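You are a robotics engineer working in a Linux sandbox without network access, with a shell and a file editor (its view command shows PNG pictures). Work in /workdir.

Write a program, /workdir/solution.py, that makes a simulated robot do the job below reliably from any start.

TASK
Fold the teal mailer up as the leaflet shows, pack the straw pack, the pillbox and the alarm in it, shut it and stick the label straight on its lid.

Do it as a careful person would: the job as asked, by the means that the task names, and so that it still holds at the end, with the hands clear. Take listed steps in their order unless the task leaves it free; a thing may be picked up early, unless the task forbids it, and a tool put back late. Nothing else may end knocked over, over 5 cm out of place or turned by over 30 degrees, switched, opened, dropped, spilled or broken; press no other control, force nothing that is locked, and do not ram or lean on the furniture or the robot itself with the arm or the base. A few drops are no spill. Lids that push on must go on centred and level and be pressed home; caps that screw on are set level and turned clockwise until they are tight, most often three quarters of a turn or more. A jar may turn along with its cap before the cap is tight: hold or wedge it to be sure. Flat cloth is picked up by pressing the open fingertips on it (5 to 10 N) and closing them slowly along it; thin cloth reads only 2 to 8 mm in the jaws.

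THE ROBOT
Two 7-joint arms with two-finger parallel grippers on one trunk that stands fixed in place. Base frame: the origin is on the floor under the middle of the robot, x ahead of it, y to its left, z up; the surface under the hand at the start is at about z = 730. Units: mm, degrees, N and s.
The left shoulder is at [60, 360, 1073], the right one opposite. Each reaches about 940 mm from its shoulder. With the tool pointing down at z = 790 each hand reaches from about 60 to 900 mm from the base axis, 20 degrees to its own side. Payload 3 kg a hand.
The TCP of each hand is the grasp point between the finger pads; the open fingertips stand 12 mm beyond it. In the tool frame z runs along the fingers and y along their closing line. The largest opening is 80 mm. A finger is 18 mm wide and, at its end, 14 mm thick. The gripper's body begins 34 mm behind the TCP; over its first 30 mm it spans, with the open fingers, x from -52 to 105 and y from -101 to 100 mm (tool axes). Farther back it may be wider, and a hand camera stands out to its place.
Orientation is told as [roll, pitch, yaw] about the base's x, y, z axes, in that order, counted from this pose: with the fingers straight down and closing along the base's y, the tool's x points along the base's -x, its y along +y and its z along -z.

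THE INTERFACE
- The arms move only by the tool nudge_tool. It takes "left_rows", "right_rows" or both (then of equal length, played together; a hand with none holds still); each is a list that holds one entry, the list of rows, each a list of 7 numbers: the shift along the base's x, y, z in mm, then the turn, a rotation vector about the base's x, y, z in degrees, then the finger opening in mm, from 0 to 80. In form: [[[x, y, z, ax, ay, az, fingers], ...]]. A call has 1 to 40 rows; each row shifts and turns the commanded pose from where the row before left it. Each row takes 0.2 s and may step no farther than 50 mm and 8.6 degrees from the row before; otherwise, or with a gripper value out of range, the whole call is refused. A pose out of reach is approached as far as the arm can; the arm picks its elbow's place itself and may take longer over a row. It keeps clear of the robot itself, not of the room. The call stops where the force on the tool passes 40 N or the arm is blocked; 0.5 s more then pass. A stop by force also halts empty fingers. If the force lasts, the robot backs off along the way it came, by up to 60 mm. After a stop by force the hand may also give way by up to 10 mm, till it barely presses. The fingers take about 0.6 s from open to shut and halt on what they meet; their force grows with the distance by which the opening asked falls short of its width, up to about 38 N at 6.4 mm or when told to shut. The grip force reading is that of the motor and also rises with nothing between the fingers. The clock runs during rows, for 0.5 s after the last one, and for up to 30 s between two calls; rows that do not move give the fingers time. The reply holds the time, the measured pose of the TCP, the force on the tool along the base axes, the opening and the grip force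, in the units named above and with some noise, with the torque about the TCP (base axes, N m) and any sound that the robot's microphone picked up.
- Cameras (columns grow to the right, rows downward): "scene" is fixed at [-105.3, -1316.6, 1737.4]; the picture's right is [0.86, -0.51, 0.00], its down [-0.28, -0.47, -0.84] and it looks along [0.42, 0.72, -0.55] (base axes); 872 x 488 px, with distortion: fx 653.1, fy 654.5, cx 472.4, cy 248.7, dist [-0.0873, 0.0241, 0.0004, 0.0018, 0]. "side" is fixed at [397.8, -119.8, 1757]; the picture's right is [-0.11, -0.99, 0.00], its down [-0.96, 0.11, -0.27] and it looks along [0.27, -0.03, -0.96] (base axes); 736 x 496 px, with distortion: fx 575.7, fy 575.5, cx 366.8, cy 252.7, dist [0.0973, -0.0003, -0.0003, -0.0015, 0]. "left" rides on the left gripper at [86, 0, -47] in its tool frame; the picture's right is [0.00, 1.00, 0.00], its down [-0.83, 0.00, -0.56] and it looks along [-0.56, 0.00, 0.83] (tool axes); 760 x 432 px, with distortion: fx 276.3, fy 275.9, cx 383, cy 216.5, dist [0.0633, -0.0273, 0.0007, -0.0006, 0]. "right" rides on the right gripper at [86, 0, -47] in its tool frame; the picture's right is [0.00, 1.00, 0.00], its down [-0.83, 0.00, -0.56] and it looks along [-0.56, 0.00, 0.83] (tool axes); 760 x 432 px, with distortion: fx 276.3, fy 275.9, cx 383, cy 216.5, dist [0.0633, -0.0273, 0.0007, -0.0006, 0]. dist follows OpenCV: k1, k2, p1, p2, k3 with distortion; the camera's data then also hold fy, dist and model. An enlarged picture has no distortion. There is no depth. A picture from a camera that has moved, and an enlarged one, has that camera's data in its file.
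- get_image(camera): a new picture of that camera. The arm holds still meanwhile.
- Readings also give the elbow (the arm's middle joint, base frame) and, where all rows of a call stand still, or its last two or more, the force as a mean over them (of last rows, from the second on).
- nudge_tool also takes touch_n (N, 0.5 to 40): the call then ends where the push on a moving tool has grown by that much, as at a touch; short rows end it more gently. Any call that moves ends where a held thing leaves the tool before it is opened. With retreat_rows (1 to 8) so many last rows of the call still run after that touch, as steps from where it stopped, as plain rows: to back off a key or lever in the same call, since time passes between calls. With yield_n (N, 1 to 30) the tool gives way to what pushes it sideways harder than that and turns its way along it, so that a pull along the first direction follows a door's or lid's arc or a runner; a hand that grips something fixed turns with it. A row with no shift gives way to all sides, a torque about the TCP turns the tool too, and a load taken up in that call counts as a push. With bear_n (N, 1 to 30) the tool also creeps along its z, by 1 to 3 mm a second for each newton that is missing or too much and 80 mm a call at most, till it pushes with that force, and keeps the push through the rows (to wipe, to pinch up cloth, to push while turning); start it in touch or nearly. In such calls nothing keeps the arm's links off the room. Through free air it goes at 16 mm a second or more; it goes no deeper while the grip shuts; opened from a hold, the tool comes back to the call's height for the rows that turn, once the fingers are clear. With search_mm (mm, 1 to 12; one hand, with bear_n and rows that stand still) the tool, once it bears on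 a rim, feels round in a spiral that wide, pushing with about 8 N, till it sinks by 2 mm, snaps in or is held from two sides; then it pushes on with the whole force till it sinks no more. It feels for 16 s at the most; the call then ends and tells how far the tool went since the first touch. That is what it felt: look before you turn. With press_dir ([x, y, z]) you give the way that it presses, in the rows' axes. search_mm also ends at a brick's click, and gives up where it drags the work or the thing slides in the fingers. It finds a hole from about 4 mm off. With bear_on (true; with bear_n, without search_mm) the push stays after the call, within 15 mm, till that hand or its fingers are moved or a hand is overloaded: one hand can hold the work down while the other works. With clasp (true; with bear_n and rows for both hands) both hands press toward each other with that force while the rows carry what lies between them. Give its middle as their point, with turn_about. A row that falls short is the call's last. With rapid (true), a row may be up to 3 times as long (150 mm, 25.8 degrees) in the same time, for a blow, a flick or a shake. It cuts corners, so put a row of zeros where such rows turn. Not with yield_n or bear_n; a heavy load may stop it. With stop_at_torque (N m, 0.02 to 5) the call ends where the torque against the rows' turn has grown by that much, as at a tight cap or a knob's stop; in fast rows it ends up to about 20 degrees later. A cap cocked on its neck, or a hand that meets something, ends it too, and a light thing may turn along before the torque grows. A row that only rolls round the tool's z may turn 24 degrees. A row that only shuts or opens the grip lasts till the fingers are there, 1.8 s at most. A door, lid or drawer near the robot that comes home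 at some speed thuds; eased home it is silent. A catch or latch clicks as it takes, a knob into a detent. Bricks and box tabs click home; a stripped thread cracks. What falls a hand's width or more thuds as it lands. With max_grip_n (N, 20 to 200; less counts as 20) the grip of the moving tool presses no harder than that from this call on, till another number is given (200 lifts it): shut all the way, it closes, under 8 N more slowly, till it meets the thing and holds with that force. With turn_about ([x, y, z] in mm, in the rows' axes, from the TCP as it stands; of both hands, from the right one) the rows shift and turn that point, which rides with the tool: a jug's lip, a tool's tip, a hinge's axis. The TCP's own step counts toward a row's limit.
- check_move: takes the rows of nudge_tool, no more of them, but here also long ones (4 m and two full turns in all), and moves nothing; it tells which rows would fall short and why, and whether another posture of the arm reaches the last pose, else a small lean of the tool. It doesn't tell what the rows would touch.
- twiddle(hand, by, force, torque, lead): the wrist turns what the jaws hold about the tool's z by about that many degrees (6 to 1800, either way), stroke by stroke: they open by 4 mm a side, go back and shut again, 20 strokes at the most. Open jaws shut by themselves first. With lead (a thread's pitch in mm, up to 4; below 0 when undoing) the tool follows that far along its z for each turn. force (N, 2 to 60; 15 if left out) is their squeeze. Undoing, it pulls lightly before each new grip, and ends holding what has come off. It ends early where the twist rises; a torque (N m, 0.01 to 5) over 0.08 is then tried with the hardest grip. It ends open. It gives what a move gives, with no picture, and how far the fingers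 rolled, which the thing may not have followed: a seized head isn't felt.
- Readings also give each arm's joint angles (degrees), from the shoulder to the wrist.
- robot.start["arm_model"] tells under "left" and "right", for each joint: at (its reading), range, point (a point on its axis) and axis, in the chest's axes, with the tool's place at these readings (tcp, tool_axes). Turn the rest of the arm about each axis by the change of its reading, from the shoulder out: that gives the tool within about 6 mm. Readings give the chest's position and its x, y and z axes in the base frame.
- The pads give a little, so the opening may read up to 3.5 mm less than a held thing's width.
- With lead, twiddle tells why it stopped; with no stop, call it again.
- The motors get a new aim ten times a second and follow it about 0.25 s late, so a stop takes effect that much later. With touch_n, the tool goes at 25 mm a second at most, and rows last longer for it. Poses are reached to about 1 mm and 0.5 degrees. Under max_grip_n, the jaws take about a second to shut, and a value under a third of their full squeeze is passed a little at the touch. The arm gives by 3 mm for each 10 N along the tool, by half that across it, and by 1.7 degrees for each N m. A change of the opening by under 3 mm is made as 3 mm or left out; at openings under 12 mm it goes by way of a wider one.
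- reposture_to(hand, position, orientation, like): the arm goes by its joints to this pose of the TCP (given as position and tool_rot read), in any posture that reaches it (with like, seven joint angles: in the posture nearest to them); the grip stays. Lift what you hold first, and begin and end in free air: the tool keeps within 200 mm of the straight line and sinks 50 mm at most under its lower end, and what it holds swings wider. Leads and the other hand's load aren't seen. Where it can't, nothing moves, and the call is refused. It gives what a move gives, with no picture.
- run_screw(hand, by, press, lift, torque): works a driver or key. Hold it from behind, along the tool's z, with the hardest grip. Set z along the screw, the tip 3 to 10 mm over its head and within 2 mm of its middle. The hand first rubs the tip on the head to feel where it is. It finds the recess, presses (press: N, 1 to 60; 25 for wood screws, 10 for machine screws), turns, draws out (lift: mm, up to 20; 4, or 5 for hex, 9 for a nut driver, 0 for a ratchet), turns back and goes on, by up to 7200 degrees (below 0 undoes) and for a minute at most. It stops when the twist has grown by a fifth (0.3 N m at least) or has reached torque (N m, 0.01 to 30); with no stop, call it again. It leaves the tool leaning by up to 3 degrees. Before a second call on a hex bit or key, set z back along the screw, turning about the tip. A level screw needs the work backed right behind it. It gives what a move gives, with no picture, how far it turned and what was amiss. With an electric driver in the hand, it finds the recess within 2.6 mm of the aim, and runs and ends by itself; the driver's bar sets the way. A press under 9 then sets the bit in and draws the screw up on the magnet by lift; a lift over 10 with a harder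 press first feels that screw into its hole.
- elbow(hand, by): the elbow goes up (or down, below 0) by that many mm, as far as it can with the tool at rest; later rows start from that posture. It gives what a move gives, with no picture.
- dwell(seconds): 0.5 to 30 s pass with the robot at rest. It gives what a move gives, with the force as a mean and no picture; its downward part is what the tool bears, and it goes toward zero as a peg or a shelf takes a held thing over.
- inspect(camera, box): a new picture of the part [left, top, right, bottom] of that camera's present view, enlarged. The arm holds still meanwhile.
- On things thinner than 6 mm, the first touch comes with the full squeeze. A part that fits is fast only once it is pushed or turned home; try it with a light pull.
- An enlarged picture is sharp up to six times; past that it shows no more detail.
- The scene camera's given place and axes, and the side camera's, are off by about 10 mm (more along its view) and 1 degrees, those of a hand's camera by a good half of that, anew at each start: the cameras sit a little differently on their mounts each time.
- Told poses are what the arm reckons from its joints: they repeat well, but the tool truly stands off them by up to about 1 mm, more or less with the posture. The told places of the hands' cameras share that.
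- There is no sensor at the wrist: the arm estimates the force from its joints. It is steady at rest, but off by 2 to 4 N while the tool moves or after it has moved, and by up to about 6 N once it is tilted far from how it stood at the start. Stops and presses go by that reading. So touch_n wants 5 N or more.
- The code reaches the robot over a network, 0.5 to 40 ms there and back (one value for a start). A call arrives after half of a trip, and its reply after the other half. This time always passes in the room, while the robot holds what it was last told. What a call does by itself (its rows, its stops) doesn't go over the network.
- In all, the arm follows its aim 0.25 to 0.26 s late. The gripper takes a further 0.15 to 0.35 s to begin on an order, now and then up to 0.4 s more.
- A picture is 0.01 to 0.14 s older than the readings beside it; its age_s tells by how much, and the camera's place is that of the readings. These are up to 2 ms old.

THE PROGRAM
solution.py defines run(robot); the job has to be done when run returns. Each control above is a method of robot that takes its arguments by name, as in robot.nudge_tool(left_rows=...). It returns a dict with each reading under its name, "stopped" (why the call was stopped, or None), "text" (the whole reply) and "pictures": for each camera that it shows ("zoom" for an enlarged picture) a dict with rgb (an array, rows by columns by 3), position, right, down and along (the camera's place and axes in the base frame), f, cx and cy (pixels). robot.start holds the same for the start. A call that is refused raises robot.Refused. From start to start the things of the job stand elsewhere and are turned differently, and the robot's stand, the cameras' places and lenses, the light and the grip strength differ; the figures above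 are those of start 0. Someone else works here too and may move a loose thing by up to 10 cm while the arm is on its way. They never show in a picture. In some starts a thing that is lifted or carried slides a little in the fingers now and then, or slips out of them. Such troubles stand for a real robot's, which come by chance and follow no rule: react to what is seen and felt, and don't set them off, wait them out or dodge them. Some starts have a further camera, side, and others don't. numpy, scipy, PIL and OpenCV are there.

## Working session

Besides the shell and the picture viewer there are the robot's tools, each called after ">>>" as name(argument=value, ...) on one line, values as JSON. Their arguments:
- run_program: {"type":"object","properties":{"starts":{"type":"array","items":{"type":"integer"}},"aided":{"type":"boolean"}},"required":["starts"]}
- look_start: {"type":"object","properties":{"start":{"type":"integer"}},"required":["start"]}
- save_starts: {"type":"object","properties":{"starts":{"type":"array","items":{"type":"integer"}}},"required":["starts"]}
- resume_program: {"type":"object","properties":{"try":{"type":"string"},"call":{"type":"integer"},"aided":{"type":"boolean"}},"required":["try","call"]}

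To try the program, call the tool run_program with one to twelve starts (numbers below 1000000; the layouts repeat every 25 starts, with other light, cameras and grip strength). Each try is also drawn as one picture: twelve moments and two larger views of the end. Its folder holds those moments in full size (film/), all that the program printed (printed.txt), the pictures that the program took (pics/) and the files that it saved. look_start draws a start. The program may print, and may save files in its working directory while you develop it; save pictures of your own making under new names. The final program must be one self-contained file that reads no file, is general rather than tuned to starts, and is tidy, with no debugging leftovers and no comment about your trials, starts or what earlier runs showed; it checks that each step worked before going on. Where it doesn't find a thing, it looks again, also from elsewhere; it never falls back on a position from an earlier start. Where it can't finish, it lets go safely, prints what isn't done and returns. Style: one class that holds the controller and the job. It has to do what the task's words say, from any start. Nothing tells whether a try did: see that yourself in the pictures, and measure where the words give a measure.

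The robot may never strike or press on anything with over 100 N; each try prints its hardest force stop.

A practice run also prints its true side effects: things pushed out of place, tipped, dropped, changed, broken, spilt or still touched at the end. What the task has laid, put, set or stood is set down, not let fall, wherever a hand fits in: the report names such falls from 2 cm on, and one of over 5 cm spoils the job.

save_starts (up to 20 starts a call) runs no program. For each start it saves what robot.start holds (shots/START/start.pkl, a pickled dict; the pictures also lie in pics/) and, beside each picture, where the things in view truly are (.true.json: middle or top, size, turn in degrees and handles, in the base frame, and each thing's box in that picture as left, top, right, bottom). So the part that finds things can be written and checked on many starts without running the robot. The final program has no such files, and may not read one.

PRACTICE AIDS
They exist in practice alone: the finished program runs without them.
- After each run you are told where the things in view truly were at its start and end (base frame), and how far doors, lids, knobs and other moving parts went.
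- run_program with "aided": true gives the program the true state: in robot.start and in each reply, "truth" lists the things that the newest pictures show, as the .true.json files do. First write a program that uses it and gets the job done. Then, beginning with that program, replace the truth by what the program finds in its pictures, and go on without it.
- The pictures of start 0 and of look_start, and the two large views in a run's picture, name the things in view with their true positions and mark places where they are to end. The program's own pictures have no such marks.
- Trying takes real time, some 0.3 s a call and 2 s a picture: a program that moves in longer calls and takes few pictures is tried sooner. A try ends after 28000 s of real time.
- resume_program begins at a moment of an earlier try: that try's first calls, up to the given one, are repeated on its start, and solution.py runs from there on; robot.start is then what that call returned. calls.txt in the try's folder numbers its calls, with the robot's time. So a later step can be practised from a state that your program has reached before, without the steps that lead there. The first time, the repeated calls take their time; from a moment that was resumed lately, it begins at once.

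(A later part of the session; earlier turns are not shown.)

```bash
cd /workdir && cat src/b_arm.py
```

```text
# ---------------------------------------------------------------------------- hands and arms

def tool(camera, lean=0.0, toward=0.0):
    """Tool axes by headings: the camera's side of the hand, and where the hand leans."""
    cos, sin = cos_sin(toward)
    return turn([-lean * sin, lean * cos, 0]) @ turn([0, 0, camera - 180]) @ TOOL_DOWN


def leaning(right, forward, camera=-90):
    """Tool axes for a hand that leans to the right and toward the front wall."""
    return tool(camera, np.hypot(right, forward), np.degrees(np.arctan2(-forward, right)))


def pose(point, axes, jaws, on=(0, 0, TIP)):
    """The pose that puts a point on the tool, by default the tip, at a point."""
    return np.array(point, float) - axes @ on, axes, jaws


def lifted(start, height, jaws=None):
    return start[0] + height * UP, start[1], start[2] if jaws is None else jaws


def gripping(start, jaws):
    return start[0], start[1], jaws


def overhead(start):
    """The pose straight above one, at the height at which hands travel."""
    return lifted(start, max(0, TABLE + TRAVEL + TIP - start[0][2]))


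def posed(place, poses, side=1):
    """Poses of a thing's own frame in the base frame; mirrored for the left side."""
    origin, axes = frame(place)
    return [(origin + axes @ (tcp * [side, 1, 1]), axes @ (spin * [[side], [1], [1]] * [1, side, 1]), jaws)
            for tcp, spin, jaws in poses]


def heading(hand, axes):
    """How far a hand is turned from the middle of its range, in which its camera is outward."""
    return wrap(np.degrees(np.arctan2(axes[1, 0], axes[0, 0])) - (90 if hand == 'left' else -100))


def divided(starts, paths, speed, spin):
    """Cuts the paths of one or both hands into poses that lie one row apart."""
    steps, starts = [], dict(starts)
    for goals in zip(*paths.values()):
        legs = {}
        for hand, (tcp, axes, jaws) in zip(paths, goals):
            start, start_axes, _ = starts[hand]
            yaw = heading(hand, axes) - heading(hand, start_axes)
            yaw = yaw * UP * (abs(yaw) > 120)
            legs[hand] = tcp - start, yaw, turn_between(turn(yaw) @ start_axes, axes), jaws
        count = max(int(max(np.linalg.norm(shift) / speed, (abs(yaw[2]) + np.linalg.norm(rest)) / spin) + 0.999)
                    for shift, yaw, rest, _ in legs.values())
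        for part in np.linspace(0, 1, max(count, 1) + 1)[1:]:
            steps.append({hand: (starts[hand][0] + part * shift,
                                 turn(part * rest) @ turn(part * yaw) @ starts[hand][1], jaws)
                          for hand, (shift, yaw, rest, jaws) in legs.items()})
        starts.update(steps[-1])
    return steps


def finger_corners(jaws, sign):
    return np.array([(side * x, sign * (jaws / 2 + y), z) for side in (1, -1) for x, y, z in (
        (9, 0, TIP), (9, 14, TIP), (10.5, 26, -24), (10.5, 26, -40), (10.5, 11, -40), (9, 0, -8))])


CUBE = np.indices((2, 2, 2)).reshape(3, -1).T * 2 - 1
# Boxes as their lowest and highest corners. The first of each set widens with the jaws.
HAND_BOXES = np.array([((-10, -19, -34), (10, 19, TIP)), ((-22, -101, -112), (22, 101, -34)),
                       ((-52, -14, -90), (0, 14, -45)), ((28, -17, -104), (112, 17, -45)),
                       ((-44, -44, -290), (44, 44, -105))], float)
BLANK_BOXES = np.array([((-228, -53, 0), (228, 53, 30)), ((-138, -114, 0), (138, 205, 30)),
                        ((-78, 0, 0), (78, 272, 30))], float)


def box_gap(boxes, poses, points):
    """How near some boxes, carried through poses, come to points; below zero they touch."""
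    origins, axes, jaws = (np.array(column) for column in zip(*poses))
    local = (points - origins[:, None]) @ axes
    gaps = []
    for number, (low, high) in enumerate(boxes):
        half = (high - low) / 2 + (number == 0) * jaws[:, None, None] * [0, 0.5, 0]
        gaps.append((np.abs(local - (low + high) / 2) - half).max(-1).min())
    return min(gaps)


def block_points(place, size):
    rim = rim_samples(rectangle(*size[:2]), 12)[0]
    return placed(place, np.vstack([at_height(rim, z) for z in np.arange(size[3], 0, -25)]))


def leaflet_points(place):
    across, up = np.mgrid[0:1:22j, 0.03:1:12j].reshape(2, -1, 1)
    return placed(place, LEAFLET[0] + across * (LEAFLET[1] - LEAFLET[0]) + up * (LEAFLET[3] - LEAFLET[0]))


def lowest_corner(axes, jaws):
    """The point of the fingertips that meets a level surface first."""
    corners = np.array([(x, y, TIP) for x in (-9, 9) for y in (-jaws / 2 - 14, jaws / 2 + 14)])
    heights = corners @ axes[2]
    return corners[heights < heights.min() + 0.3].mean(0)


def arm_model(start, hand):
    told = start['arm_model'][hand]
    chest, chest_axes = np.array(start['chest position']), np.array(start['chest axes'])
    axes = np.array(told['axis']) @ chest_axes
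    axes /= np.linalg.norm(axes, axis=1, keepdims=True)
    tool_axes = Rotation.from_matrix((np.array(told['tool_axes']) @ chest_axes).T).as_matrix()
    return dict(at=np.array(told['at']), range=np.array(told['range']), axes=axes,
                cross=np.array([np.cross(np.eye(3), axis) for axis in axes]),
                points=chest + np.array(told['point']) @ chest_axes, tool=tool_axes,
                tcp=chest + np.array(told['tcp']) @ chest_axes, sign=1 if hand == 'right' else -1)


def forward(arm, postures):
    """For rows of joint angles: the joints' points and axes, the TCP and the tool's axes."""
    spin, shift = np.tile(np.eye(3), (len(postures), 1, 1)), np.zeros((len(postures), 3))
    points, axes = [], []
    for j, cross in enumerate(arm['cross']):
        cos, sin = cos_sin((postures[:, j] - arm['at'][j])[:, None, None])
        points.append(spin @ arm['points'][j] + shift)
        axes.append(spin @ arm['axes'][j])
        spin = spin @ (np.eye(3) + sin * cross + (1 - cos) * (cross @ cross))
        shift = points[-1] - spin @ arm['points'][j]
    return np.stack(points, 1), np.stack(axes, 1), spin @ arm['tcp'] + shift, spin @ arm['tool']


def step_toward(arm, postures, tcp, tool_axes):
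    """The smallest change of the joints toward a pose, as the arm's own controller makes it."""
    points, axes, now, spin = forward(arm, postures)
    error = np.c_[(tcp - now) / 300,
                  Rotation.from_matrix(tool_axes @ spin.transpose(0, 2, 1)).as_rotvec()]
    rates = np.concatenate([np.cross(axes, now[:, None] - points) / 300, axes], 2)
    gram = rates.transpose(0, 2, 1) @ rates + 1e-5 * np.eye(6)
    change = np.degrees(rates @ np.linalg.solve(gram, error[..., None]))[..., 0]
    return postures + np.clip(change, -20, 20)


def follow(arm, postures, path):
    """The postures that the arm has at each pose of a path, for several that it may start in."""
    _, _, tcps, spins = forward(arm, postures[:1])
    start, start_axes, passed = tcps[0], spins[0], [postures]
    for tcp, axes, _ in path:
        swing = turn_between(start_axes, axes)
        count = int(max(np.linalg.norm(tcp - start) / 12, np.linalg.norm(swing) / 2.5) + 0.95)
        for i in range(1, count + 1):
            postures = step_toward(arm, postures, start + (tcp - start) * i / count,
                                   turn(swing * i / count) @ start_axes)
        passed.append(postures)
        start, start_axes = tcp, axes
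    return np.array(passed)


def overreach(arm, poses):
    """By how much the farthest of some poses lies beyond the arm's comfortable reach."""
    return max(np.linalg.norm(tcp - 210 * axes[:, 2] - arm['points'][0]) for tcp, axes, _ in poses) - 800


def postures_for(arm, tcp, axes, near, count=60):
    """Postures that reach a pose, found from a given one and from others spread over the range."""
    low, high = arm['range'].T
    postures = np.random.default_rng(0).uniform(0, 1, (count, 7))
    postures = low + (high - low) * (0.5 + (postures - 0.5) * [0.6, 0.4, 0.5, 0.5, 0.8, 0.5, 0.8])
    postures[:, 1] += 30
    postures[0] = near
    for _ in range(40):
        postures = np.clip(step_toward(arm, postures, tcp, axes), low + 1, high - 1)
    _, _, tcps, spins = forward(arm, postures)
    return postures[(np.linalg.norm(tcps - tcp, axis=1) < 1) & (np.abs(spins - axes).max((1, 2)) < 0.01)]


def joint_room(arm, postures):
    return np.minimum(postures - arm['range'][:, 0], arm['range'][:, 1] - postures).min(-1)


def elbow_swings(arm, posture):
    """The postures that the arm reaches from this one while the tool stays where it is."""
    _, _, tcp, spin = forward(arm, posture[None])
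    found = [posture]
    for sign in (1, -1):
        now, way = posture[None], sign * np.array([-1.0, 0, 1, 0, 0, 0, 0])
        for i in range(1, 41):
            points, axes, _, _ = forward(arm, now)
            free = np.linalg.svd(np.c_[np.cross(axes[0], tcp - points[0]) / 300, axes[0]].T)[2][-1]
            way = free * np.sign(free @ way)
            now = step_toward(arm, now + 4 * way, tcp[0], spin[0])
            if joint_room(arm, now)[0] < 8:
                break
            if i % 3 == 0:
                found.append(step_toward(arm, now, tcp[0], spin[0])[0])
    return np.array(found)


BALL_RADII = np.array([75, 60, 60, 38, 40, 50, 52, 52, 48, 50, 47])


def arm_balls(arm, postures):
    """Middles of the balls that stand for the arm, from the elbow to the hand."""
    points, axes, tcp, spin = forward(arm, postures.reshape(-1, 7))
    wrist, along, bulge = points[:, 4], arm['sign'] * axes[:, 4], arm['sign'] * axes[:, 5]
    balls = [points[:, 3]]
    balls += [wrist - back * along + out * bulge for back, out in (
        (300, 0), (230, 0), (150, 62), (80, 78), (0, 88), (0, 40), (0, -10))]
    balls += [tcp - back * spin[:, :, 2] for back in (247, 182, 117)]
    return np.stack(balls, 1).reshape(*postures.shape[:-1], len(BALL_RADII), 3)


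def arm_gap(first, second):
    """The narrowest gap between the balls of two arms."""
    apart = np.linalg.norm(first[..., :, None, :] - second[..., None, :, :], axis=-1)
    return (apart - BALL_RADII[:, None] - BALL_RADII).min((-1, -2))
```

```bash
cd /workdir && cat src/c_paths.py
```

```text
# ---------------------------------------------------------------------------- the hands' paths
# A path is a dict of strokes; a stroke is (poses in the mailer's frame, mm a row, degrees a row).

def resting_on(point, axes, jaws):
    return pose(point, axes, jaws, lowest_corner(axes, jaws))


REST = pose((170, 0, TRAVEL), tool(0, 12, 0), 80)
# Ways to hold the mailer down: the pose at the touch, and the force.
HOLDS = {'beside the floor': (resting_on((100, 32, CARD), tool(90, 15, 90), 80), 24),
         'floor': (resting_on((10, -12, CARD), tool(-90), 80), 21),
         'floor, clear of the lid': (resting_on((10, 0, CARD), tool(-90, 15, -90), 80), 20),
         'outer wall': (resting_on((147, 0, CARD), tool(0, 20, 0), 50), 20),
         'inner wall': (resting_on((192, 0, CARD), tool(0, 10, 0), 64), 20),
         'top of the front wall': (pose((55, -57, 63.5), leaning(-15, 0), 0, (0, 95, -34)), 19),
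         'top of the side wall': (pose((86.5, -15, 65.2), tool(0), 0, (-52, 0, -45)), 20)}


def poses_of(path):
    return [step for poses, _, _ in path.values() for step in poses]


def front_wall_path():
    """One pad hooks the wall where it overhangs the table, raises it and bends it well over."""
    def hook(out, z, lean, jaws, depth):
        return pose((58, -51.5 - out, z), tool(0, lean, -90), jaws, (0, jaws / 2, TIP - depth))

    def swung(angle):
        cos, sin = cos_sin(angle)
        length, depth = (62.5, np.interp(angle, [30, 90], [6, 12])) if angle <= 90 else (50, 0)
        return hook(length * cos + HALF * sin - np.interp(angle, [0, 15, 40, 80], [2, 4, 3, 0]),
                    HALF + length * sin - HALF * cos, np.interp(angle, [50, 90], [18, 5]),
                    np.interp(angle, [45, 90], [80, 30]), depth)

    return dict(approach=([hook(76, 60, 18, 80, 6), hook(76, 14, 18, 80, 6)], 25, 8),
                touch=([hook(71, 0, 18, 80, 6), hook(61.5, 0, 18, 80, 6)], 2, 8),
                lift=([swung(angle) for angle in (4, 8, 14, 20, 30, 40, 50, 60, 70, 80, 90)], 3, 8),
                bend=([swung(angle) for angle in (105, 120, 135, 145, 151)], 4, 8),
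                leave=([hook(out, z, 5, 30, 0) for out, z in ((-25, 48), (15, 50), (15, 100))], 10, 8))


BACK_LENGTH = 219.8             # from the back wall's crease to the end of the tuck flap


def back_curl_path():
    """The fingertips push the far edge till the card bows up, then get under it and lift it."""
    def tip(out, z, lean=0, depth=0):
        return pose((0, 51.5 + out, z), tool(-90, lean, 90), 70, (9, 0, TIP - depth))

    def swung(angle):
        cos, sin = cos_sin(angle)
        return tip((BACK_LENGTH - 3) * cos, (BACK_LENGTH - 3) * sin, np.interp(angle, [40, 60], [25, 18]), 22)

    bow = ((215.5, 14, 5), (212.4, 26, 10), (206, 43, 15), (198, 60, 18), (190, 76, 20),
           (200, 58, 15), (212, 35, 10), (219, 22, 8), (232, 18, 8))
    return dict(approach=([tip(BACK_LENGTH + 8, 70), tip(BACK_LENGTH + 8, 12)], 25, 8),
                hover=([tip(BACK_LENGTH + 8, 4)], 4, 8),
                touch=([tip(BACK_LENGTH - 4, 0.8)], 2, 8),
                bow=([tip(*point) for point in bow], 3, 2),
                wedge=([tip(232, 10, 25), tip(210, 10, 25)], 3, 8),
                hook=([swung(angle) for angle in (10, 15, 20)], 4, 2),
                lift=([swung(angle) for angle in (25, 30, 40, 50, 60)], 8, 2),
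                leave=([swung(angle) for angle in (50, 40, 30, 22)]
                       + [tip(BACK_LENGTH + 15, 60, 20), tip(BACK_LENGTH + 15, 140, 10)], 12, 8))


def back_wall_path():
    """The fingers push the raised back upright, slide down to the wall and bend that well over."""
    def push(angle, length, lean, depth=0):
        cos, sin = cos_sin(angle)
        return pose((35, 51.5 + length * cos + HALF * sin, HALF + length * sin - HALF * cos),
                    tool(-90, lean, 90), 30, (9, 0, TIP - depth))

    over = ((100, 190, 24), (112, 190, 26), (124, 188, 28))
    back = ((138, 52, 20), (126, 60, 28), (126, 100, 28), (122, 150, 28), (112, 195, 26),
            (95, 195, 24), (80, 205, 20))
    return dict(approach=([push(30, BACK_LENGTH + 50, 20), push(22, BACK_LENGTH + 12, 22, 22),
                           push(28, BACK_LENGTH - 6, 22, 22)], 15, 8),
                lift=([push(angle, BACK_LENGTH - 6, 22, 22) for angle in range(40, 91, 10)], 14, 8),
                over=([push(*point) for point in over], 14, 8),
                down=([push(128, 150, 28), push(128, 100, 28)], 14, 8),
                bend=([push(*point) for point in ((126, 52, 28), (138, 52, 20), (146, 52, 12), (155, 52, 10))], 5, 8),
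                leave=([push(*point) for point in back], 12, 8))


def front_pinch(jaws, z=38):
    return pose((40, -53 - 0.11 * z, z), tool(0, 7, -90), jaws)


SIDE_LENGTH = 131               # from the outer wall's crease to the end of the inner wall


def side_curl_path():
    """The fingertips push a side's edge till it bows up, so that they can get under it later."""
    def tip(beyond, z, lean=0):
        return pose((93.3 + SIDE_LENGTH + beyond, 0, z), tool(0, lean, 0), 50, (-9, 0, TIP))

    bow = ((-5, 10, 5), (-8, 22, 10), (-14, 36, 15), (-22, 48, 18), (-28, 54, 20),
           (-12, 36, 15), (2, 22, 10), (15, 22, 10))
    return dict(approach=([tip(9, 60), tip(9, 12)], 25, 8),
                hover=([tip(9, 4)], 4, 8),
                touch=([tip(-4, 0.8)], 2, 8),
                bow=([tip(*point) for point in bow], 3, 2),
                leave=([tip(20, 100)], 30, 8))


def ear_push(end, angle, length, z, axes, jaws, fingers, height):
    """The pose in which fingers touch the ear at the front (end -1) or back (1) from outside."""
    cos, sin = cos_sin(angle)
    along, inward = np.array([cos, -end * sin, 0]), np.array([-sin, -end * cos, 0])
    corners = np.array([(side * (9 + up / 24), finger * (jaws / 2 + out * (14 + up / 3)), TIP - up)
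                        for side in (1, -1) for finger in fingers for out in (0, 1) for up in (0, height)])
    lead = corners @ axes.T @ inward
    weights = np.exp(lead - lead.max())
    tcp = [90, end * 52.5, 0] + length * along - HALF * inward - axes @ (weights @ corners / weights.sum())
    tcp[2] += z - min((tcp + axes @ [0, finger * (jaws / 2 + 7), TIP])[2] for finger in fingers)
    return tcp, axes, jaws


EAR_BENDS = (0, 15, 32, 50, 70, 90, 108, 125, 140, 155, 165)
EAR_RETURNS = (140, 115, 90, 70)


def back_ear_path():
    """One finger reaches behind the ear, under the lid's wing, and sweeps it well inward."""
    def push(angle, out=0, up=0):
        yaw, lean, z, jaws = (np.interp(angle, (-16, 15, 50, 90, 125, 155), values) for values in (
            (0, 0, -30, -70, -90, -90), (37, 30, 25, 25, 26, 30), (30, 30, 33, 35, 35, 36), (80, 64, 34, 34, 34, 34)))
        return ear_push(1, angle, 38 + out, z + up, tool(yaw, lean, yaw), jaws, (-1,), 14)

    return dict(approach=([push(-26, 60, 50), push(-26, 30, 5), push(-26)], 20, 8),
                bend=([push(angle) for angle in EAR_BENDS], 6, 5),
                leave=([push(angle) for angle in EAR_RETURNS] + [push(70, 0, 60)], 10, 8))


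def front_ear_path():
    def push(angle, up=0):
        right, forward, length, z = (np.interp(angle, (0, 45, 90, 130, 155), values) for values in (
            (8, 20, 21, 15, 12), (14, 12, 6, 6, 6), (41, 41, 37, 33, 35), (26, 28, 29, 28, 27)))
        return ear_push(-1, angle, length, z + up, leaning(right, forward), 0, (1, -1), 18)

    return dict(approach=([push(-36, 70), push(-36)], 20, 8),
                bend=([push(angle) for angle in EAR_BENDS], 6, 5),
                leave=([push(angle) for angle in EAR_RETURNS] + [push(70, 70)], 10, 8))


def roll_path():
    """Raises a side, rolls its inner wall over the ears, and pinches the double wall together."""
    def tip(out, z, lean=22, depth=0):
        return pose((93.3 + out, -15, z), tool(0, lean, 0), 0, (-9, 0, TIP - depth))

    def heel(x, z, lean, jaws):
        return pose((x, -22, z), leaning(lean, 11), jaws, (0, jaws / 2 + 14, TIP))

    def pad(x, z, jaws, lean=0, forward=0):
        return pose((x, -22, z), leaning(lean, forward), jaws, (0, jaws / 2, TIP))

    lift = [tip(*(SIDE_LENGTH + 1) * np.array(cos_sin(angle)), 24, 20) for angle in (14, 20, 30, 42, 55)]
    over = ((118, 107, 22, 40), (93, 110, 22, 80), (72, 107, 22, 80), (56, 95, 22, 80),
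            (45, 80, 22, 80), (40, 73, 21, 80))
    return dict(approach=([tip(SIDE_LENGTH + 16, 120), tip(SIDE_LENGTH + 16, 30)], 25, 8),
                wedge=([tip(SIDE_LENGTH + 16, 9.5), tip(SIDE_LENGTH - 6, 9.5)], 4, 8),
                lift=(lift + [pose((162, -18, 88), leaning(24, 7, -45), 0), heel(143, 97, 22, 0)], 6, 6),
                over=([heel(*point) for point in over], 4, 8),
                down=([pad(50, 52, 56, 14, 8), pad(54, 38, 48, 6, 3), pad(60, 29, 44)], 4, 8),
                pinch=([pad(70, 26, 28), pad(78, 25, 20)] + [pad(85.3, 25, 8)] * 5, 4, 8),
                leave=([pad(72, 100, 36, 0, 10), pose((190, -40, 130), tool(-60), 36)], 15, 8))


def lid_point(x, tilt, up, flap=0, along=0, out=0):
    """A point up the lid, which tilts forward from upright, and along its flap; out of their faces."""
    (cos, sin), (flap_cos, flap_sin) = cos_sin(tilt), cos_sin(tilt + flap)
    return np.array([x, 51.5 - up * sin - along * flap_sin + out * flap_cos,
                     63 + HALF + up * cos + along * flap_cos + out * flap_sin])


FLAP_BEND = 118                 # the flap keeps some spring, which is what holds the lid shut
FLAP_REST = 0.6 * FLAP_BEND


def flap_path():
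    """Pinches the tuck flap, and bends it forward while it takes the lid back out of the way."""
    def pinch(tilt, flap, jaws=0, along=35):
        return pose(lid_point(20, tilt, 100, flap, along), tool(0, tilt + flap, -90), jaws)

    bend = ((-5, 15), (-20, 30), (-35, 46), (-52, 64), (-68, 82), (-80, 95), (-90, 106), (-101, FLAP_BEND))
    return dict(approach=([pinch(7, 10, 70, 90), pinch(7, 10, 70)], 20, 8),
                pinch=([pinch(7, 10)] * 5, 8, 4),
                bend=([pinch(*angles) for angles in bend], 8, 4),
                ease=([pinch(-80, 94), pinch(-62, FLAP_REST + 2)], 8, 4),
                leave=([pinch(-62, FLAP_REST + 2, 30)] * 3 + [pinch(-62, FLAP_REST + 2, 30, 100)], 20, 8))


def wing_path():
    """One pad hooks a wing of the lid, which leans back, and bends it well over the lid."""
    def hook(out, z, lean, jaws, tilt=0, up=42, back=28):
        lid, axes = turn([32 + tilt, 0, 0]), leaning(lean, -back)
        tcp, _, _ = pose((82 + out, up, z), axes, jaws, (0, -jaws / 2, TIP))
        return lid_point(0, 0, 0) + lid @ tcp, lid @ axes, jaws

    def swung(angle, tilt=0):
        lean = np.interp(angle, [0, 60], [32, 43])
        cos, sin = cos_sin(angle)
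        inward = np.array(cos_sin(90 - lean) if angle < 90 - lean else (cos, sin))
        out, z = (54 * np.array([cos, sin]) - 12 * inward
                  + np.interp(angle, [120, 160], [HALF, 7]) * np.array([sin, -cos]))
        return hook(out, z, lean, np.interp(angle, [30, 90], [80, 40]), tilt,
                    np.interp(angle, [60, 130], [42, 37]), np.interp(angle, [100, 160], [28, 14]))

    bend = ((0, 0), (20, 3), (40, 3), (60, 3), (80, 2), (100, 0), (120, -3), (135, -6), (148, -9), (158, -11))
    return dict(approach=([hook(66, 70, 32, 80), hook(58, -22, 32, 80), hook(47, -22, 32, 80)], 20, 8),
                bend=([swung(*angles) for angles in bend], 6, 5),
                leave=([swung(135, -5), swung(110, -2), swung(85), hook(16, 44, 43, 40), hook(60, 90, 35, 40)], 12, 8))


def front_clamp(jaws, z=38):
    return pose((50, -51.5, z), tool(0), jaws)


def packing_path(shift, width, z):
    """Takes an item, gripped 8 mm over its foot, down between the front wall and the lid."""
    lean = 10 if z < 30 else 6
    low = max(z + 9 + width / 2 * cos_sin(lean)[1], 27)

    def tip(y, height, jaws=0, x=shift):
        return pose((x, y, height), tool(0, lean, -90), jaws)

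    return dict(bring=([tip(-30, 130, x=230), tip(-30, 130)], 25, 8),
                approach=([tip(-15, 95), tip(3, low + 25)], 15, 8),
                lower=([tip(3, low)], 4, 8),
                leave=([tip(3, low + 25, width + 6), tip(-15, 95, width + 6), tip(-40, 170, width + 6)], 15, 8))


def lid_raising_path():
    """The fingers push the lid from behind, far enough forward that it stays about upright."""
    def push(tilt, lean, depth, up=101):
        return pose(lid_point(25, tilt, up, out=HALF), tool(-90, lean, 90), 0, (9, 0, TIP - depth))

    return dict(approach=([push(-40, 20, -90, 150), push(-76, 20, 12, 115), push(-76, 20, 12)], 25, 8),
                bend=([push(tilt, 20, 14) for tilt in (-60, -45, -30)] + [push(-18, 15, 14), push(0, 10, 0, 82)]
                      + [push(tilt, 5, 0, 80) for tilt in (20, 35, 50)], 7, 4),
                leave=([push(tilt, 5, 0, 80) for tilt in (35, 20, 0)] + [push(-5, 5, 0, 170)], 15, 8))


def closing_path(jaws=46):
    """The fingers straddle the flap's crease, curl the flap in past the front wall and push it home."""
    def straddle(tilt, flap, below):
        rear = lid_point(-15, tilt, 100 - below, out=HALF)
        front = min((lid_point(-15, tilt, 100, flap, along, HALF) for along in np.arange(20, 56, 0.25)),
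                    key=lambda point: abs(np.linalg.norm(point - rear) - jaws))
        _, y, z = rear - front
        return pose((rear + front) / 2, tool(0, np.degrees(np.arctan2(z, y)), -90), jaws)

    def push(tilt, lean, below):
        return pose(lid_point(-15, tilt, 100 - below, out=HALF), tool(0, lean, -90), jaws, (0, -jaws / 2, TIP))

    curl = [straddle(*angles) for angles in (
        (8, FLAP_REST, 14), (20, FLAP_REST + 4, 20), (30, 85, 27), (38, 100, 35),
        (44, 110, 41), (50, 115, 44), (56, 115, 45), (62, 114, 45))]
    home = [push(*angles) for angles in ((64, 20, 40), (66, 8, 34), (70, -5, 30), (78, -12, 28), (86, -12, 28))]
    tcp, axes, _ = curl[0]
    return dict(approach=([(tcp + [0, 25, 90], axes, jaws), (tcp + [0, 25, 6], axes, jaws)], 25, 8),
                curl=(curl, 4, 4), home=(home, 4, 4))


def peeling_path(lean=45):
    """In the label's frame: pinches its tab in the plane that runs through the tab's root, and peels."""
    cos, sin = cos_sin(lean)
    root = LABEL_TAB - 40

    def tip(y, z, jaws=0):
        return pose((0, y, FEEDER[3] + z), tool(0, lean, -90), jaws)

    y, z = root - 13 * sin, 13 * cos
    return dict(approach=([tip(-90, 90, 50), tip(y - 32, z + 2, 50)], 20, 8),
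                enter=([tip(y, z, 50)], 4, 8),
                pinch=([tip(y, z)] * 6, 4, 8),
                peel=([tip(y, z) for y, z in ((-18, 26), (-5, 48), (5, 70), (5, 110))], 4, 8))


def laying_path():
    """Lowers the hanging label till its far end lies on the lid; draws the fingers off its tab."""
    def tip(y, z, jaws=0):
        return pose((LABEL_X, y, LID_TOP + z), tool(0, 52, -90), jaws)

    return dict(approach=([tip(-9, 130), tip(-9, 58)], 15, 8),
                lay=([tip(-9.3, 44.5), tip(-17.5, 31), tip(-21.5, 19)], 3, 8),
                release=([tip(-17.5, 24, 13)] * 4, 3, 8),
                leave=([tip(-25, 26, 13), tip(-40, 30, 13), tip(-60, 34, 13)], 3, 8),
                away=([tip(-70, 130, 13)], 25, 8))


LABEL_PIN = resting_on((LABEL_X, 32, LID_TOP), tool(90, 32, 90), 0)


def stage_poses(*uses):
    """All poses that the right (1) and the left hand (-1) pass, from (side, poses) pairs."""
    return {side: [step for other, poses in uses if other == side for step in poses] for side in SIDES}


def holding(*names):
    return [HOLDS[name][0] for name in names]


WALL_STAGE = stage_poses((1, holding('beside the floor', 'floor', 'inner wall')), (-1, poses_of(front_wall_path())),
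                         (-1, poses_of(back_curl_path())), (-1, poses_of(back_wall_path())))
BOX_STAGE = stage_poses(
    *[(side, poses_of(path)) for side in SIDES
      for path in (side_curl_path(), back_ear_path(), front_ear_path(), roll_path(), wing_path())],
    *[(side, holding('outer wall', 'top of the front wall')) for side in SIDES],
    (1, holding('top of the side wall') + poses_of(laying_path())),
    (-1, poses_of(flap_path()) + poses_of(lid_raising_path())))
```

```bash
cd /workdir && cat src/e_move.py
```

```text
class MailerJob:
    """The controller of both arms, and the job that it does."""

    def __init__(self, robot):
        self.robot = robot
        self.reading = robot.start
        self.arms = {hand: arm_model(robot.start, hand) for hand in HANDS}
        self.aim = {hand: self.measured(hand) for hand in HANDS}
        self.holder = None              # the hand that holds the mailer in place
        self.mounts = {hand: np.zeros(6) for hand in HANDS}
        self.gains = {}
        self.place = None               # the mailer's x, y and yaw
        self.fold = {name: 0.0 for name in PANELS if name != 'floor'}
        self.bent = set()               # the creases that are no longer known to be flat
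        self.edge = self.left_edge = self.leaflet = None
        self.things = {}                # the places of the label and of the items still to be packed
        self.wall_place = self.box_place = None

    # ------------------------------------------------------------------------ moving

    def measured(self, hand):
        axes = Rotation.from_euler('xyz', self.reading[f'{hand}_tool_rot'], degrees=True).as_matrix()
        jaws = float(np.clip(self.reading[f'{hand}_gripper_width'], 0, 80))
        return np.array(self.reading[f'{hand}_position'], float), axes @ TOOL_DOWN, jaws

    def joints(self, hand):
        return np.array(self.reading[f'{hand}_joint angles'], float)

    def settle(self, *hands):
        """Counts the next moves from where the hands are measured to be."""
        for hand in hands:
            self.aim[hand] = gripping(self.measured(hand), self.aim[hand][2])

    def play(self, steps, **options):
        """Sends one call; gives the reason if it was stopped or fell short."""
        rows = {hand: [] for hand in steps[0]}
        for step in steps:
            for hand, (tcp, axes, jaws) in step.items():
                start, start_axes, _ = self.aim[hand]
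                rows[hand].append([float(value) for value in (*tcp - start, *turn_between(start_axes, axes), jaws)])
            self.aim.update(step)
        self.reading = self.robot.nudge_tool(**{f'{hand}_rows': [rows[hand]] for hand in rows}, **options)
        reason = self.reading['stopped'] or next((key for key in self.reading if 'out of reach' in key), None)
        if reason:
            self.settle(*rows)
        return reason

    def move(self, paths, speed=40, spin=8, **options):
        """Takes one or both hands along their paths; raises if something is in the way."""
        steps, resumed = divided(self.aim, paths, speed, spin), 0
        while steps:
            sent, steps = steps[:40], steps[40:]
            reason = self.play(sent, **options)
            if not reason:
                continue
            offsets = [max(np.linalg.norm(tcp - self.aim[hand][0])
                           + 2 * np.linalg.norm(turn_between(axes, self.aim[hand][1]))
                           for hand, (tcp, axes, _) in step.items()) for step in sent]
            reached = int(np.argmin(offsets))
            if 'out of reach' in reason and offsets[-1] < 12:
                continue
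            if resumed == 3 or not any(words in reason for words in ('near the other arm', 'left the tool')):
                raise RuntimeError(reason)
            resumed += 1
            steps = sent[min(reached + 1, len(sent) - 1):] + steps
            steps = divided(self.aim, {hand: [step[hand] for step in steps] for hand in paths}, speed + 1, 8.5)

    def work(self, side, poses, speed=30, spin=8, **options):
        """Takes the hand of one side through poses in the mailer's frame."""
        self.move({SIDES[side]: posed(self.place, poses, side)}, speed, spin, **options)

    def strokes(self, side, path, *names):
        for name in names:
            self.work(side, *path[name])

    def shift(self, hand, height, speed=25):
        self.move({hand: [lifted(self.aim[hand], height)]}, speed)

    def set_jaws(self, hand, jaws):
        self.move({hand: [gripping(self.aim[hand], jaws)] * 4})

    def wait(self, seconds):
        self.reading = self.robot.dwell(seconds=seconds)

    def bear(self, hand, force, rows=6, keep=False):
        """Presses straight down with a force, and keeps that up afterward if asked to."""
        self.play([{hand: self.aim[hand]}] * rows, bear_n=force, bear_on=keep, press_dir=[0.0, 0.0, -1.0])
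        self.settle(hand)

    def press(self, side, touch, force, keep=False):
        """Comes down to the pose in which the hand touches something, and presses on that."""
        self.work(side, [lifted(touch, 14)], 25)
        self.settle(SIDES[side])
        self.work(side, [lifted(touch, 4)], 4)
        self.work(side, [lifted(touch, -2.2)], 1.3)
        self.bear(SIDES[side], force, keep=keep)

    def skim_table(self, hand):
        """From 4 mm over the table: feels for it, and ends with the fingertips just clear of it."""
        self.settle(hand)
        clear = lifted(self.aim[hand], TABLE + TIP + 0.8 - self.aim[hand][0][2])
        self.move({hand: [lifted(clear, -0.5)]}, 1)
        self.bear(hand, 7, 4)
        goal = self.aim[hand][0][2] + 0.8
        for _ in range(6):
            short = goal - self.aim[hand][0][2]
            if abs(short) < 0.3:
                break
            self.shift(hand, short, 1)
            self.settle(hand)
        self.aim[hand] = (np.r_[self.aim[hand][0][:2], clear[0][2]], *self.aim[hand][1:])

    def obstacles(self):
        """Points of the things that stay where they are."""
        return np.vstack([leaflet_points(self.leaflet), block_points(feeder_of(self.things['label']), FEEDER)])

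    def rate_postures(self, hand, postures, path):
        """Follows a path from each of some postures: their merits, and the arm's balls on the way."""
        arm = self.arms[hand]
        passed = follow(arm, postures, path)
        balls = arm_balls(arm, passed)
        points = [self.obstacles()[::3]] + [at_height(PANELS[name]['rim'][::3], HALF) @ axes.T + shift for name, (shift, axes)
                                           in panel_frames(self.place, self.fold).items() if name in ('lid', 'tuck flap')]
        apart = cdist(balls[:, :, :8].reshape(-1, 3), np.vstack(points)).min(1).reshape(*passed.shape[:2], 8)
        clear = (np.minimum(apart, balls[:, :, :8, 2] - TABLE) - BALL_RADII[:8]).min((0, 2))
        swing = np.abs(passed[..., 2] - 10).max(0)
        merit = (3 * np.minimum(joint_room(arm, passed).min(0), 20) + 2 * np.minimum(clear, 40)
                 - 0.15 * swing - np.maximum(swing - 55, 0) - 0.1 * np.abs(passed[..., 4]).max(0))
        return merit, balls

    def reposture(self, hand, goal, posture):
        turned = Rotation.from_matrix(goal[1] @ TOOL_DOWN).as_euler('xyz', degrees=True)
        self.reading = self.robot.reposture_to(hand=hand, position=goal[0].tolist(),
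                                               orientation=turned.tolist(), like=posture.tolist())
        self.settle(hand)

    def arrange(self, paths):
        """Swings the elbows to where both arms can follow their paths, clear of each other."""
        steps = divided(self.aim, paths, 60, 20)
        swings = {hand: elbow_swings(self.arms[hand], self.joints(hand)) for hand in HANDS}
        (left, left_balls), (right, right_balls) = (
            self.rate_postures(hand, swings[hand], [step[hand] for step in steps]) for hand in HANDS)
        gaps = np.min([arm_gap(first[:, None], second) for first, second in zip(left_balls, right_balls)], 0)
        left[0] += 4
        right[0] += 4
        merit = 2 * np.minimum(gaps, 60) + left[:, None] + right
        for hand, best in zip(HANDS, np.unravel_index(merit.argmax(), merit.shape)):
            if best:
                self.reposture(hand, self.aim[hand], swings[hand][best])

    def arrange_one(self, hand, path):
        self.arrange({other: path if other == hand else [self.aim[other]] * len(path) for other in HANDS})

    def jump(self, hand, path):
        """Goes by the joints to a path's first pose, in the posture that suits the path best."""
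        arm, other = self.arms[hand], HANDS[hand == 'left']
        postures = postures_for(arm, *path[0][:2], self.joints(hand), 200)
        if not len(postures):
            raise RuntimeError(f'the {hand} arm has no posture for that')
        merit, balls = self.rate_postures(hand, postures, path)
        merit += 2 * np.minimum(arm_gap(balls, arm_balls(self.arms[other], self.joints(other))).min(0), 60)
        merit -= 0.1 * np.abs(postures - self.joints(hand))[:, :5].sum(1)
        self.reposture(hand, path[0], postures[merit.argmax()])

    def begin(self, side, path, grasp):
        """From rest: brings the other hand over its grasp on the mailer, both arms well arranged."""
        worker, self.holder = SIDES[side], SIDES[-side]
        poses = poses_of(path)
        poses = posed(self.place, [overhead(poses[0]), *poses, overhead(poses[-1]), REST], side)
        way = posed(self.place, [overhead(grasp), grasp], -side)
        self.arrange({worker: [self.aim[worker]] * 2 + poses, self.holder: way + way[-1:] * len(poses)})
        self.work(-side, [overhead(grasp), lifted(grasp, 90)], 35)

    def begin_holding(self, side, path, hold):
        """Holds the mailer down with the other hand, and brings this one to the start of its path."""
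        touch, force = HOLDS[hold]
        self.begin(side, path, touch)
        self.press(-side, touch, force, keep=True)
        self.approach(side, path)

    def approach(self, side, path):
        poses, speed, spin = path['approach']
        self.work(side, [overhead(poses[0])], 35)
        self.work(side, poses, speed, spin)

    def rest(self):
        """Takes both hands straight up and to their rest, the one that holds the mailer last."""
        rests = {hand: posed(self.place, [REST], side) for side, hand in SIDES.items()}
        for hand in sorted(HANDS, key=lambda hand: hand == self.holder):
            if self.aim[hand][2] < 8 < self.reading[f'{hand}_grasp_force']:
                self.set_jaws(hand, min(80, self.measured(hand)[2] + 25))
            if self.aim[hand][0][2] < TABLE + TRAVEL - 20:
                self.move({hand: [overhead(self.aim[hand])]}, 30)
            if self.holder:
                self.move({hand: rests[hand]})
        if not self.holder:
            self.move(rests)
        self.holder = None
        self.settle(*HANDS)
```

```bash
cd /workdir && cat src/f_see.py; cat dev/build.py
```

```text
    # ------------------------------------------------------------------------ seeing

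    def picture(self, hand):
        """A new view from a hand's camera, its colours balanced on the table's."""
        shot = self.robot.get_image(camera=hand)['pictures'][hand]
        rgb = shot['rgb'].astype(np.float32)
        if hand not in self.gains:
            card = (rgb[..., 1] - rgb[..., 0] > 0.2 * (rgb[..., 1] + rgb[..., 0] + 10)).astype(np.uint8)
            card = cv2.morphologyEx(card, cv2.MORPH_OPEN, np.ones((21, 21)))
            around = cv2.dilate(card, np.ones((35, 35))) > cv2.dilate(card, np.ones((13, 13)))
            if around.sum() > 2000:
                colour = np.median(rgb[around], 0)
                self.gains[hand] = (COLOURS['table'] / colour).astype(np.float32)
        rgb *= self.gains.get(hand, 1)
        green = rgb[..., 1] - rgb[..., 0]
        teal = cv2.GaussianBlur(green - 0.14 * (rgb[..., 1] + rgb[..., 0]), (0, 0), 0.8) > 1.5
        view = {'hand': hand, 'rgb': rgb, 'green': green, 'teal': teal.astype(np.uint8),
                'colours': name_colours(rgb),
                'told eye': np.array(shot['position']),
                'told axes': np.array([shot['right'], shot['down'], shot['along']]),
                'focal': np.array([shot['f'], shot.get('fy', shot['f'])]),
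                'centre': np.array([shot['cx'], shot['cy']]), 'dist': shot.get('dist', np.zeros(5))}
        view = aim_view(view, self.mounts[hand])
        view['free'] = self.unhidden(view)
        return view

    def unhidden(self, view):
        """The part of a view that shows neither the robot nor the leaflet."""
        solids = [] if self.leaflet is None else [placed(self.leaflet, LEAFLET)]
        for hand in HANDS:
            tcp, axes, jaws = self.measured(hand)
            parts = [finger_corners(jaws, 1), finger_corners(jaws, -1)]
            if hand != view['hand']:
                parts += [np.where(CUBE > 0, high, low) for low, high in HAND_BOXES[1:]]
                corners = np.vstack([np.eye(3), -np.eye(3), 0.58 * CUBE])
                balls = arm_balls(self.arms[hand], self.joints(hand))
                solids += [ball + 1.2 * radius * corners for ball, radius in zip(balls, BALL_RADII)]
            solids += [tcp + part @ axes.T for part in parts]
        depths = [(solid - view['eye']) @ view['axes'][2] for solid in solids]
        hidden = paint(view['teal'].shape, [hull(project(view, solid))
                                            for solid, depth in zip(solids, depths) if depth.min() > 10])
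        return 1 - cv2.dilate(hidden, np.ones((15, 15)))

    def search_mailer(self, views, places, hinges):
        """Roughly fits the place, from several guesses, and some hinges to the teal in the views."""
        votes = [cv2.resize((2.0 * view['teal'] - 1).astype(np.float32) * view['free'], None,
                            fx=0.5, fy=0.5, interpolation=cv2.INTER_AREA) for view in views]
        expected = np.array([self.fold[name] for name in hinges])

        def score(values):
            frames = panel_frames(values[:3], {**self.fold, **dict(zip(hinges, values[3:]))})
            covered = sum(overlap(vote, [project(view, face) for face in mailer_faces(view, frames)], 0.5)
                          for view, vote in zip(views, votes))
            return covered - 0.5 * np.abs(values[3:] - expected).sum()

        found = [climb(lambda place: score(np.r_[place, expected]), place, (16, 16, 8), 1)
                 for place in places]
        values = np.r_[max(found, key=lambda pair: pair[1])[0], expected]
        for _ in range(2):
            for move in np.eye(len(values))[3:]:
                values = max((values + move * (angle - values @ move)
                              for angle in (values @ move, *range(-100, 171, 15))), key=score)
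            values, _ = climb(score, values, [4, 4, 2] + [8] * len(hinges), 1)
        self.place = values[:3]
        self.fold.update(zip(hinges, values[3:]))

    def fit_mailer(self, views, calibrate=False):
        """Fits the model's outline to the views; gives the share of it that they bear out."""
        hinges = sorted(self.bent)
        prior = np.r_[self.place, [self.fold[name] for name in hinges]]
        spread = np.r_[20, 20, 10, np.full(len(hinges), 4.0)]
        values = prior.copy()
        if calibrate:
            values = np.r_[values, self.mounts['left'], self.mounts['right']]
            prior, spread = np.r_[prior, np.zeros(12)], np.r_[spread, np.tile([1, 1, 1, 6, 6, 6], 2)]

        def state(values):
            mounts = dict(zip(HANDS, values[-12:].reshape(2, 6))) if calibrate else self.mounts
            frames = panel_frames(values[:3], {**self.fold, **dict(zip(hinges, values[3:]))})
            return mounts, frames, [aim_view(view, mounts[view['hand']]) for view in views]

        def misses(values):
            _, frames, aimed = state(values)
            return np.concatenate([np.zeros(0)] + [
                np.sum((project(view, points @ frames[name][1].T + frames[name][0]) - seen) * normals, 1)
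                for view, (found, _) in zip(aimed, edges) for name, points, normals, seen in found])

        for reach in (16, 12, 8, 8, 5, 3, 3, 3) if calibrate else (8, 5, 3, 3, 3):
            _, frames, aimed = state(values)
            edges = [mailer_edges(view, frames, reach) for view in aimed]
            values, miss, doubt = refine(misses, values, prior, spread, reach * 0.6)
        self.mounts = state(values)[0]
        self.place = np.r_[values[:2], wrap(values[2])]
        self.fold.update(zip(hinges, values[3:]))
        self.doubt = doubt[:3]
        self.rms = np.median(np.abs(miss))
        return (np.abs(miss) < 1.5).sum() / max(80, sum(expected for _, expected in edges))

    def plan_view(self, views, z, maps):
        """The maps of the views, laid on a level plane over PLAN and averaged; NaN where unseen."""
        total, weight = 0, 0
        for view, image in zip(views, maps):
            pixels = project(aim_view(view, self.mounts[view['hand']]), np.dstack([PLAN, np.full(PLAN.shape[:2], z)]))
            free = sample(view['free'].astype(np.float32), pixels) > 0.99
            total, weight = total + sample(image.astype(np.float32), pixels) * free, weight + free
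        return np.where(weight > 0, total / np.maximum(weight, 1), np.nan)

    def find_blank(self, views):
        """Finds the flat blank anywhere on the table."""
        teal = (self.plan_view(views, TABLE, [view['teal'] for view in views]) > 0.5).astype(np.uint8)
        depth = cv2.distanceTransform(cv2.morphologyEx(teal, cv2.MORPH_CLOSE, np.ones((3, 3))), cv2.DIST_L2, 5)
        middle = PLAN[np.unravel_index(depth.argmax(), depth.shape)]
        self.search_mailer(views, [(*placed((*middle, yaw), (0, -20)), yaw) for yaw in range(0, 360, 30)], [])

    def find_edge(self, views):
        """Where the table's near edge lies: beyond it, the plan turns from floor to table."""
        warmth = self.plan_view(views, TABLE, [np.log((view['rgb'][..., 0] + 5) / (view['rgb'][..., 2] + 5))
                                               for view in views])
        strip = warmth[:90, np.abs(PLAN[0, :, 1]) < 400]
        rises = np.nan_to_num(strip[3:] - strip[:-3]).clip(-0.15, 0.15).mean(1)
        rises = np.convolve(rises, [0.3, 0.4, 0.3], 'same')
        return PLAN[rises.argmax(), 0, 0] + 1.5 * PLAN_STEP if rises.max() > 0.04 else None

    def find_leaflet(self, views):
        votes = [cv2.resize(colour_votes(view, 'white', 'teal green grey black'), None,
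                            fx=0.5, fy=0.5, interpolation=cv2.INTER_AREA) for view in views]

        def score(place):
            face = placed(place, LEAFLET * [1, 0.6, 0.6])
            return sum(overlap(vote, [project(view, face)], 0.5) for view, vote in zip(views, votes))

        return max((climb(score, (self.edge + 480, y, -90), (32, 32, 8), 3) for y in (-200, 0, 200)),
                   key=lambda found: found[1])[0]

    def find_thing(self, name, views):
        """The place of an item or of the label, or None if the views don't show it."""
        size, colours, marks, surround = THINGS[name]
        own, marked, around, table = (
            np.nan_to_num(self.plan_view(views, TABLE + size[3], [coloured(view, names) for view in views]))
            for names in (colours, marks, surround, 'table teal'))
        on_table = (cv2.blur(table, (75, 75)) > 0.15) & (PLAN[..., 0] > self.edge)
        best, place = 0.25, None
        for yaw in range(0, 180, 15):
            inner = plan_patch(*size[:2], yaw)
            ring = plan_patch(size[0] + 44, size[1] + 44, yaw) - plan_patch(size[0] + 14, size[1] + 14, yaw)
            score = cv2.filter2D(own, -1, inner / inner.sum()) * cv2.filter2D(around, -1, ring / ring.sum())
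            score *= on_table & (cv2.filter2D(marked, -1, inner / inner.sum()) > 0.06)
            if score.max() > best:
                best, place = score.max(), (*PLAN[np.unravel_index(score.argmax(), score.shape)], yaw)
        if place is None:
            return None

        def covered(votes, place, size):
            return sum(overlap(vote, [block_outline(view, place, size)]) for view, vote in zip(views, votes))

        self.best = best
        votes = [colour_votes(view, colours) for view in views]
        place, _ = climb(lambda place: covered(votes, place, size), place, (8, 8, 8), 5)
        if name == 'label':
            votes = [colour_votes(view, surround, 'white') for view in views]
            place = max(place, place - [0, 0, 180], key=lambda place: covered(votes, feeder_of(place), FEEDER))
        return place
import glob
open('/workdir/main.py','w').write(''.join(open(f).read() for f in sorted(glob.glob('/workdir/src/[a-z]_*.py'))))
```

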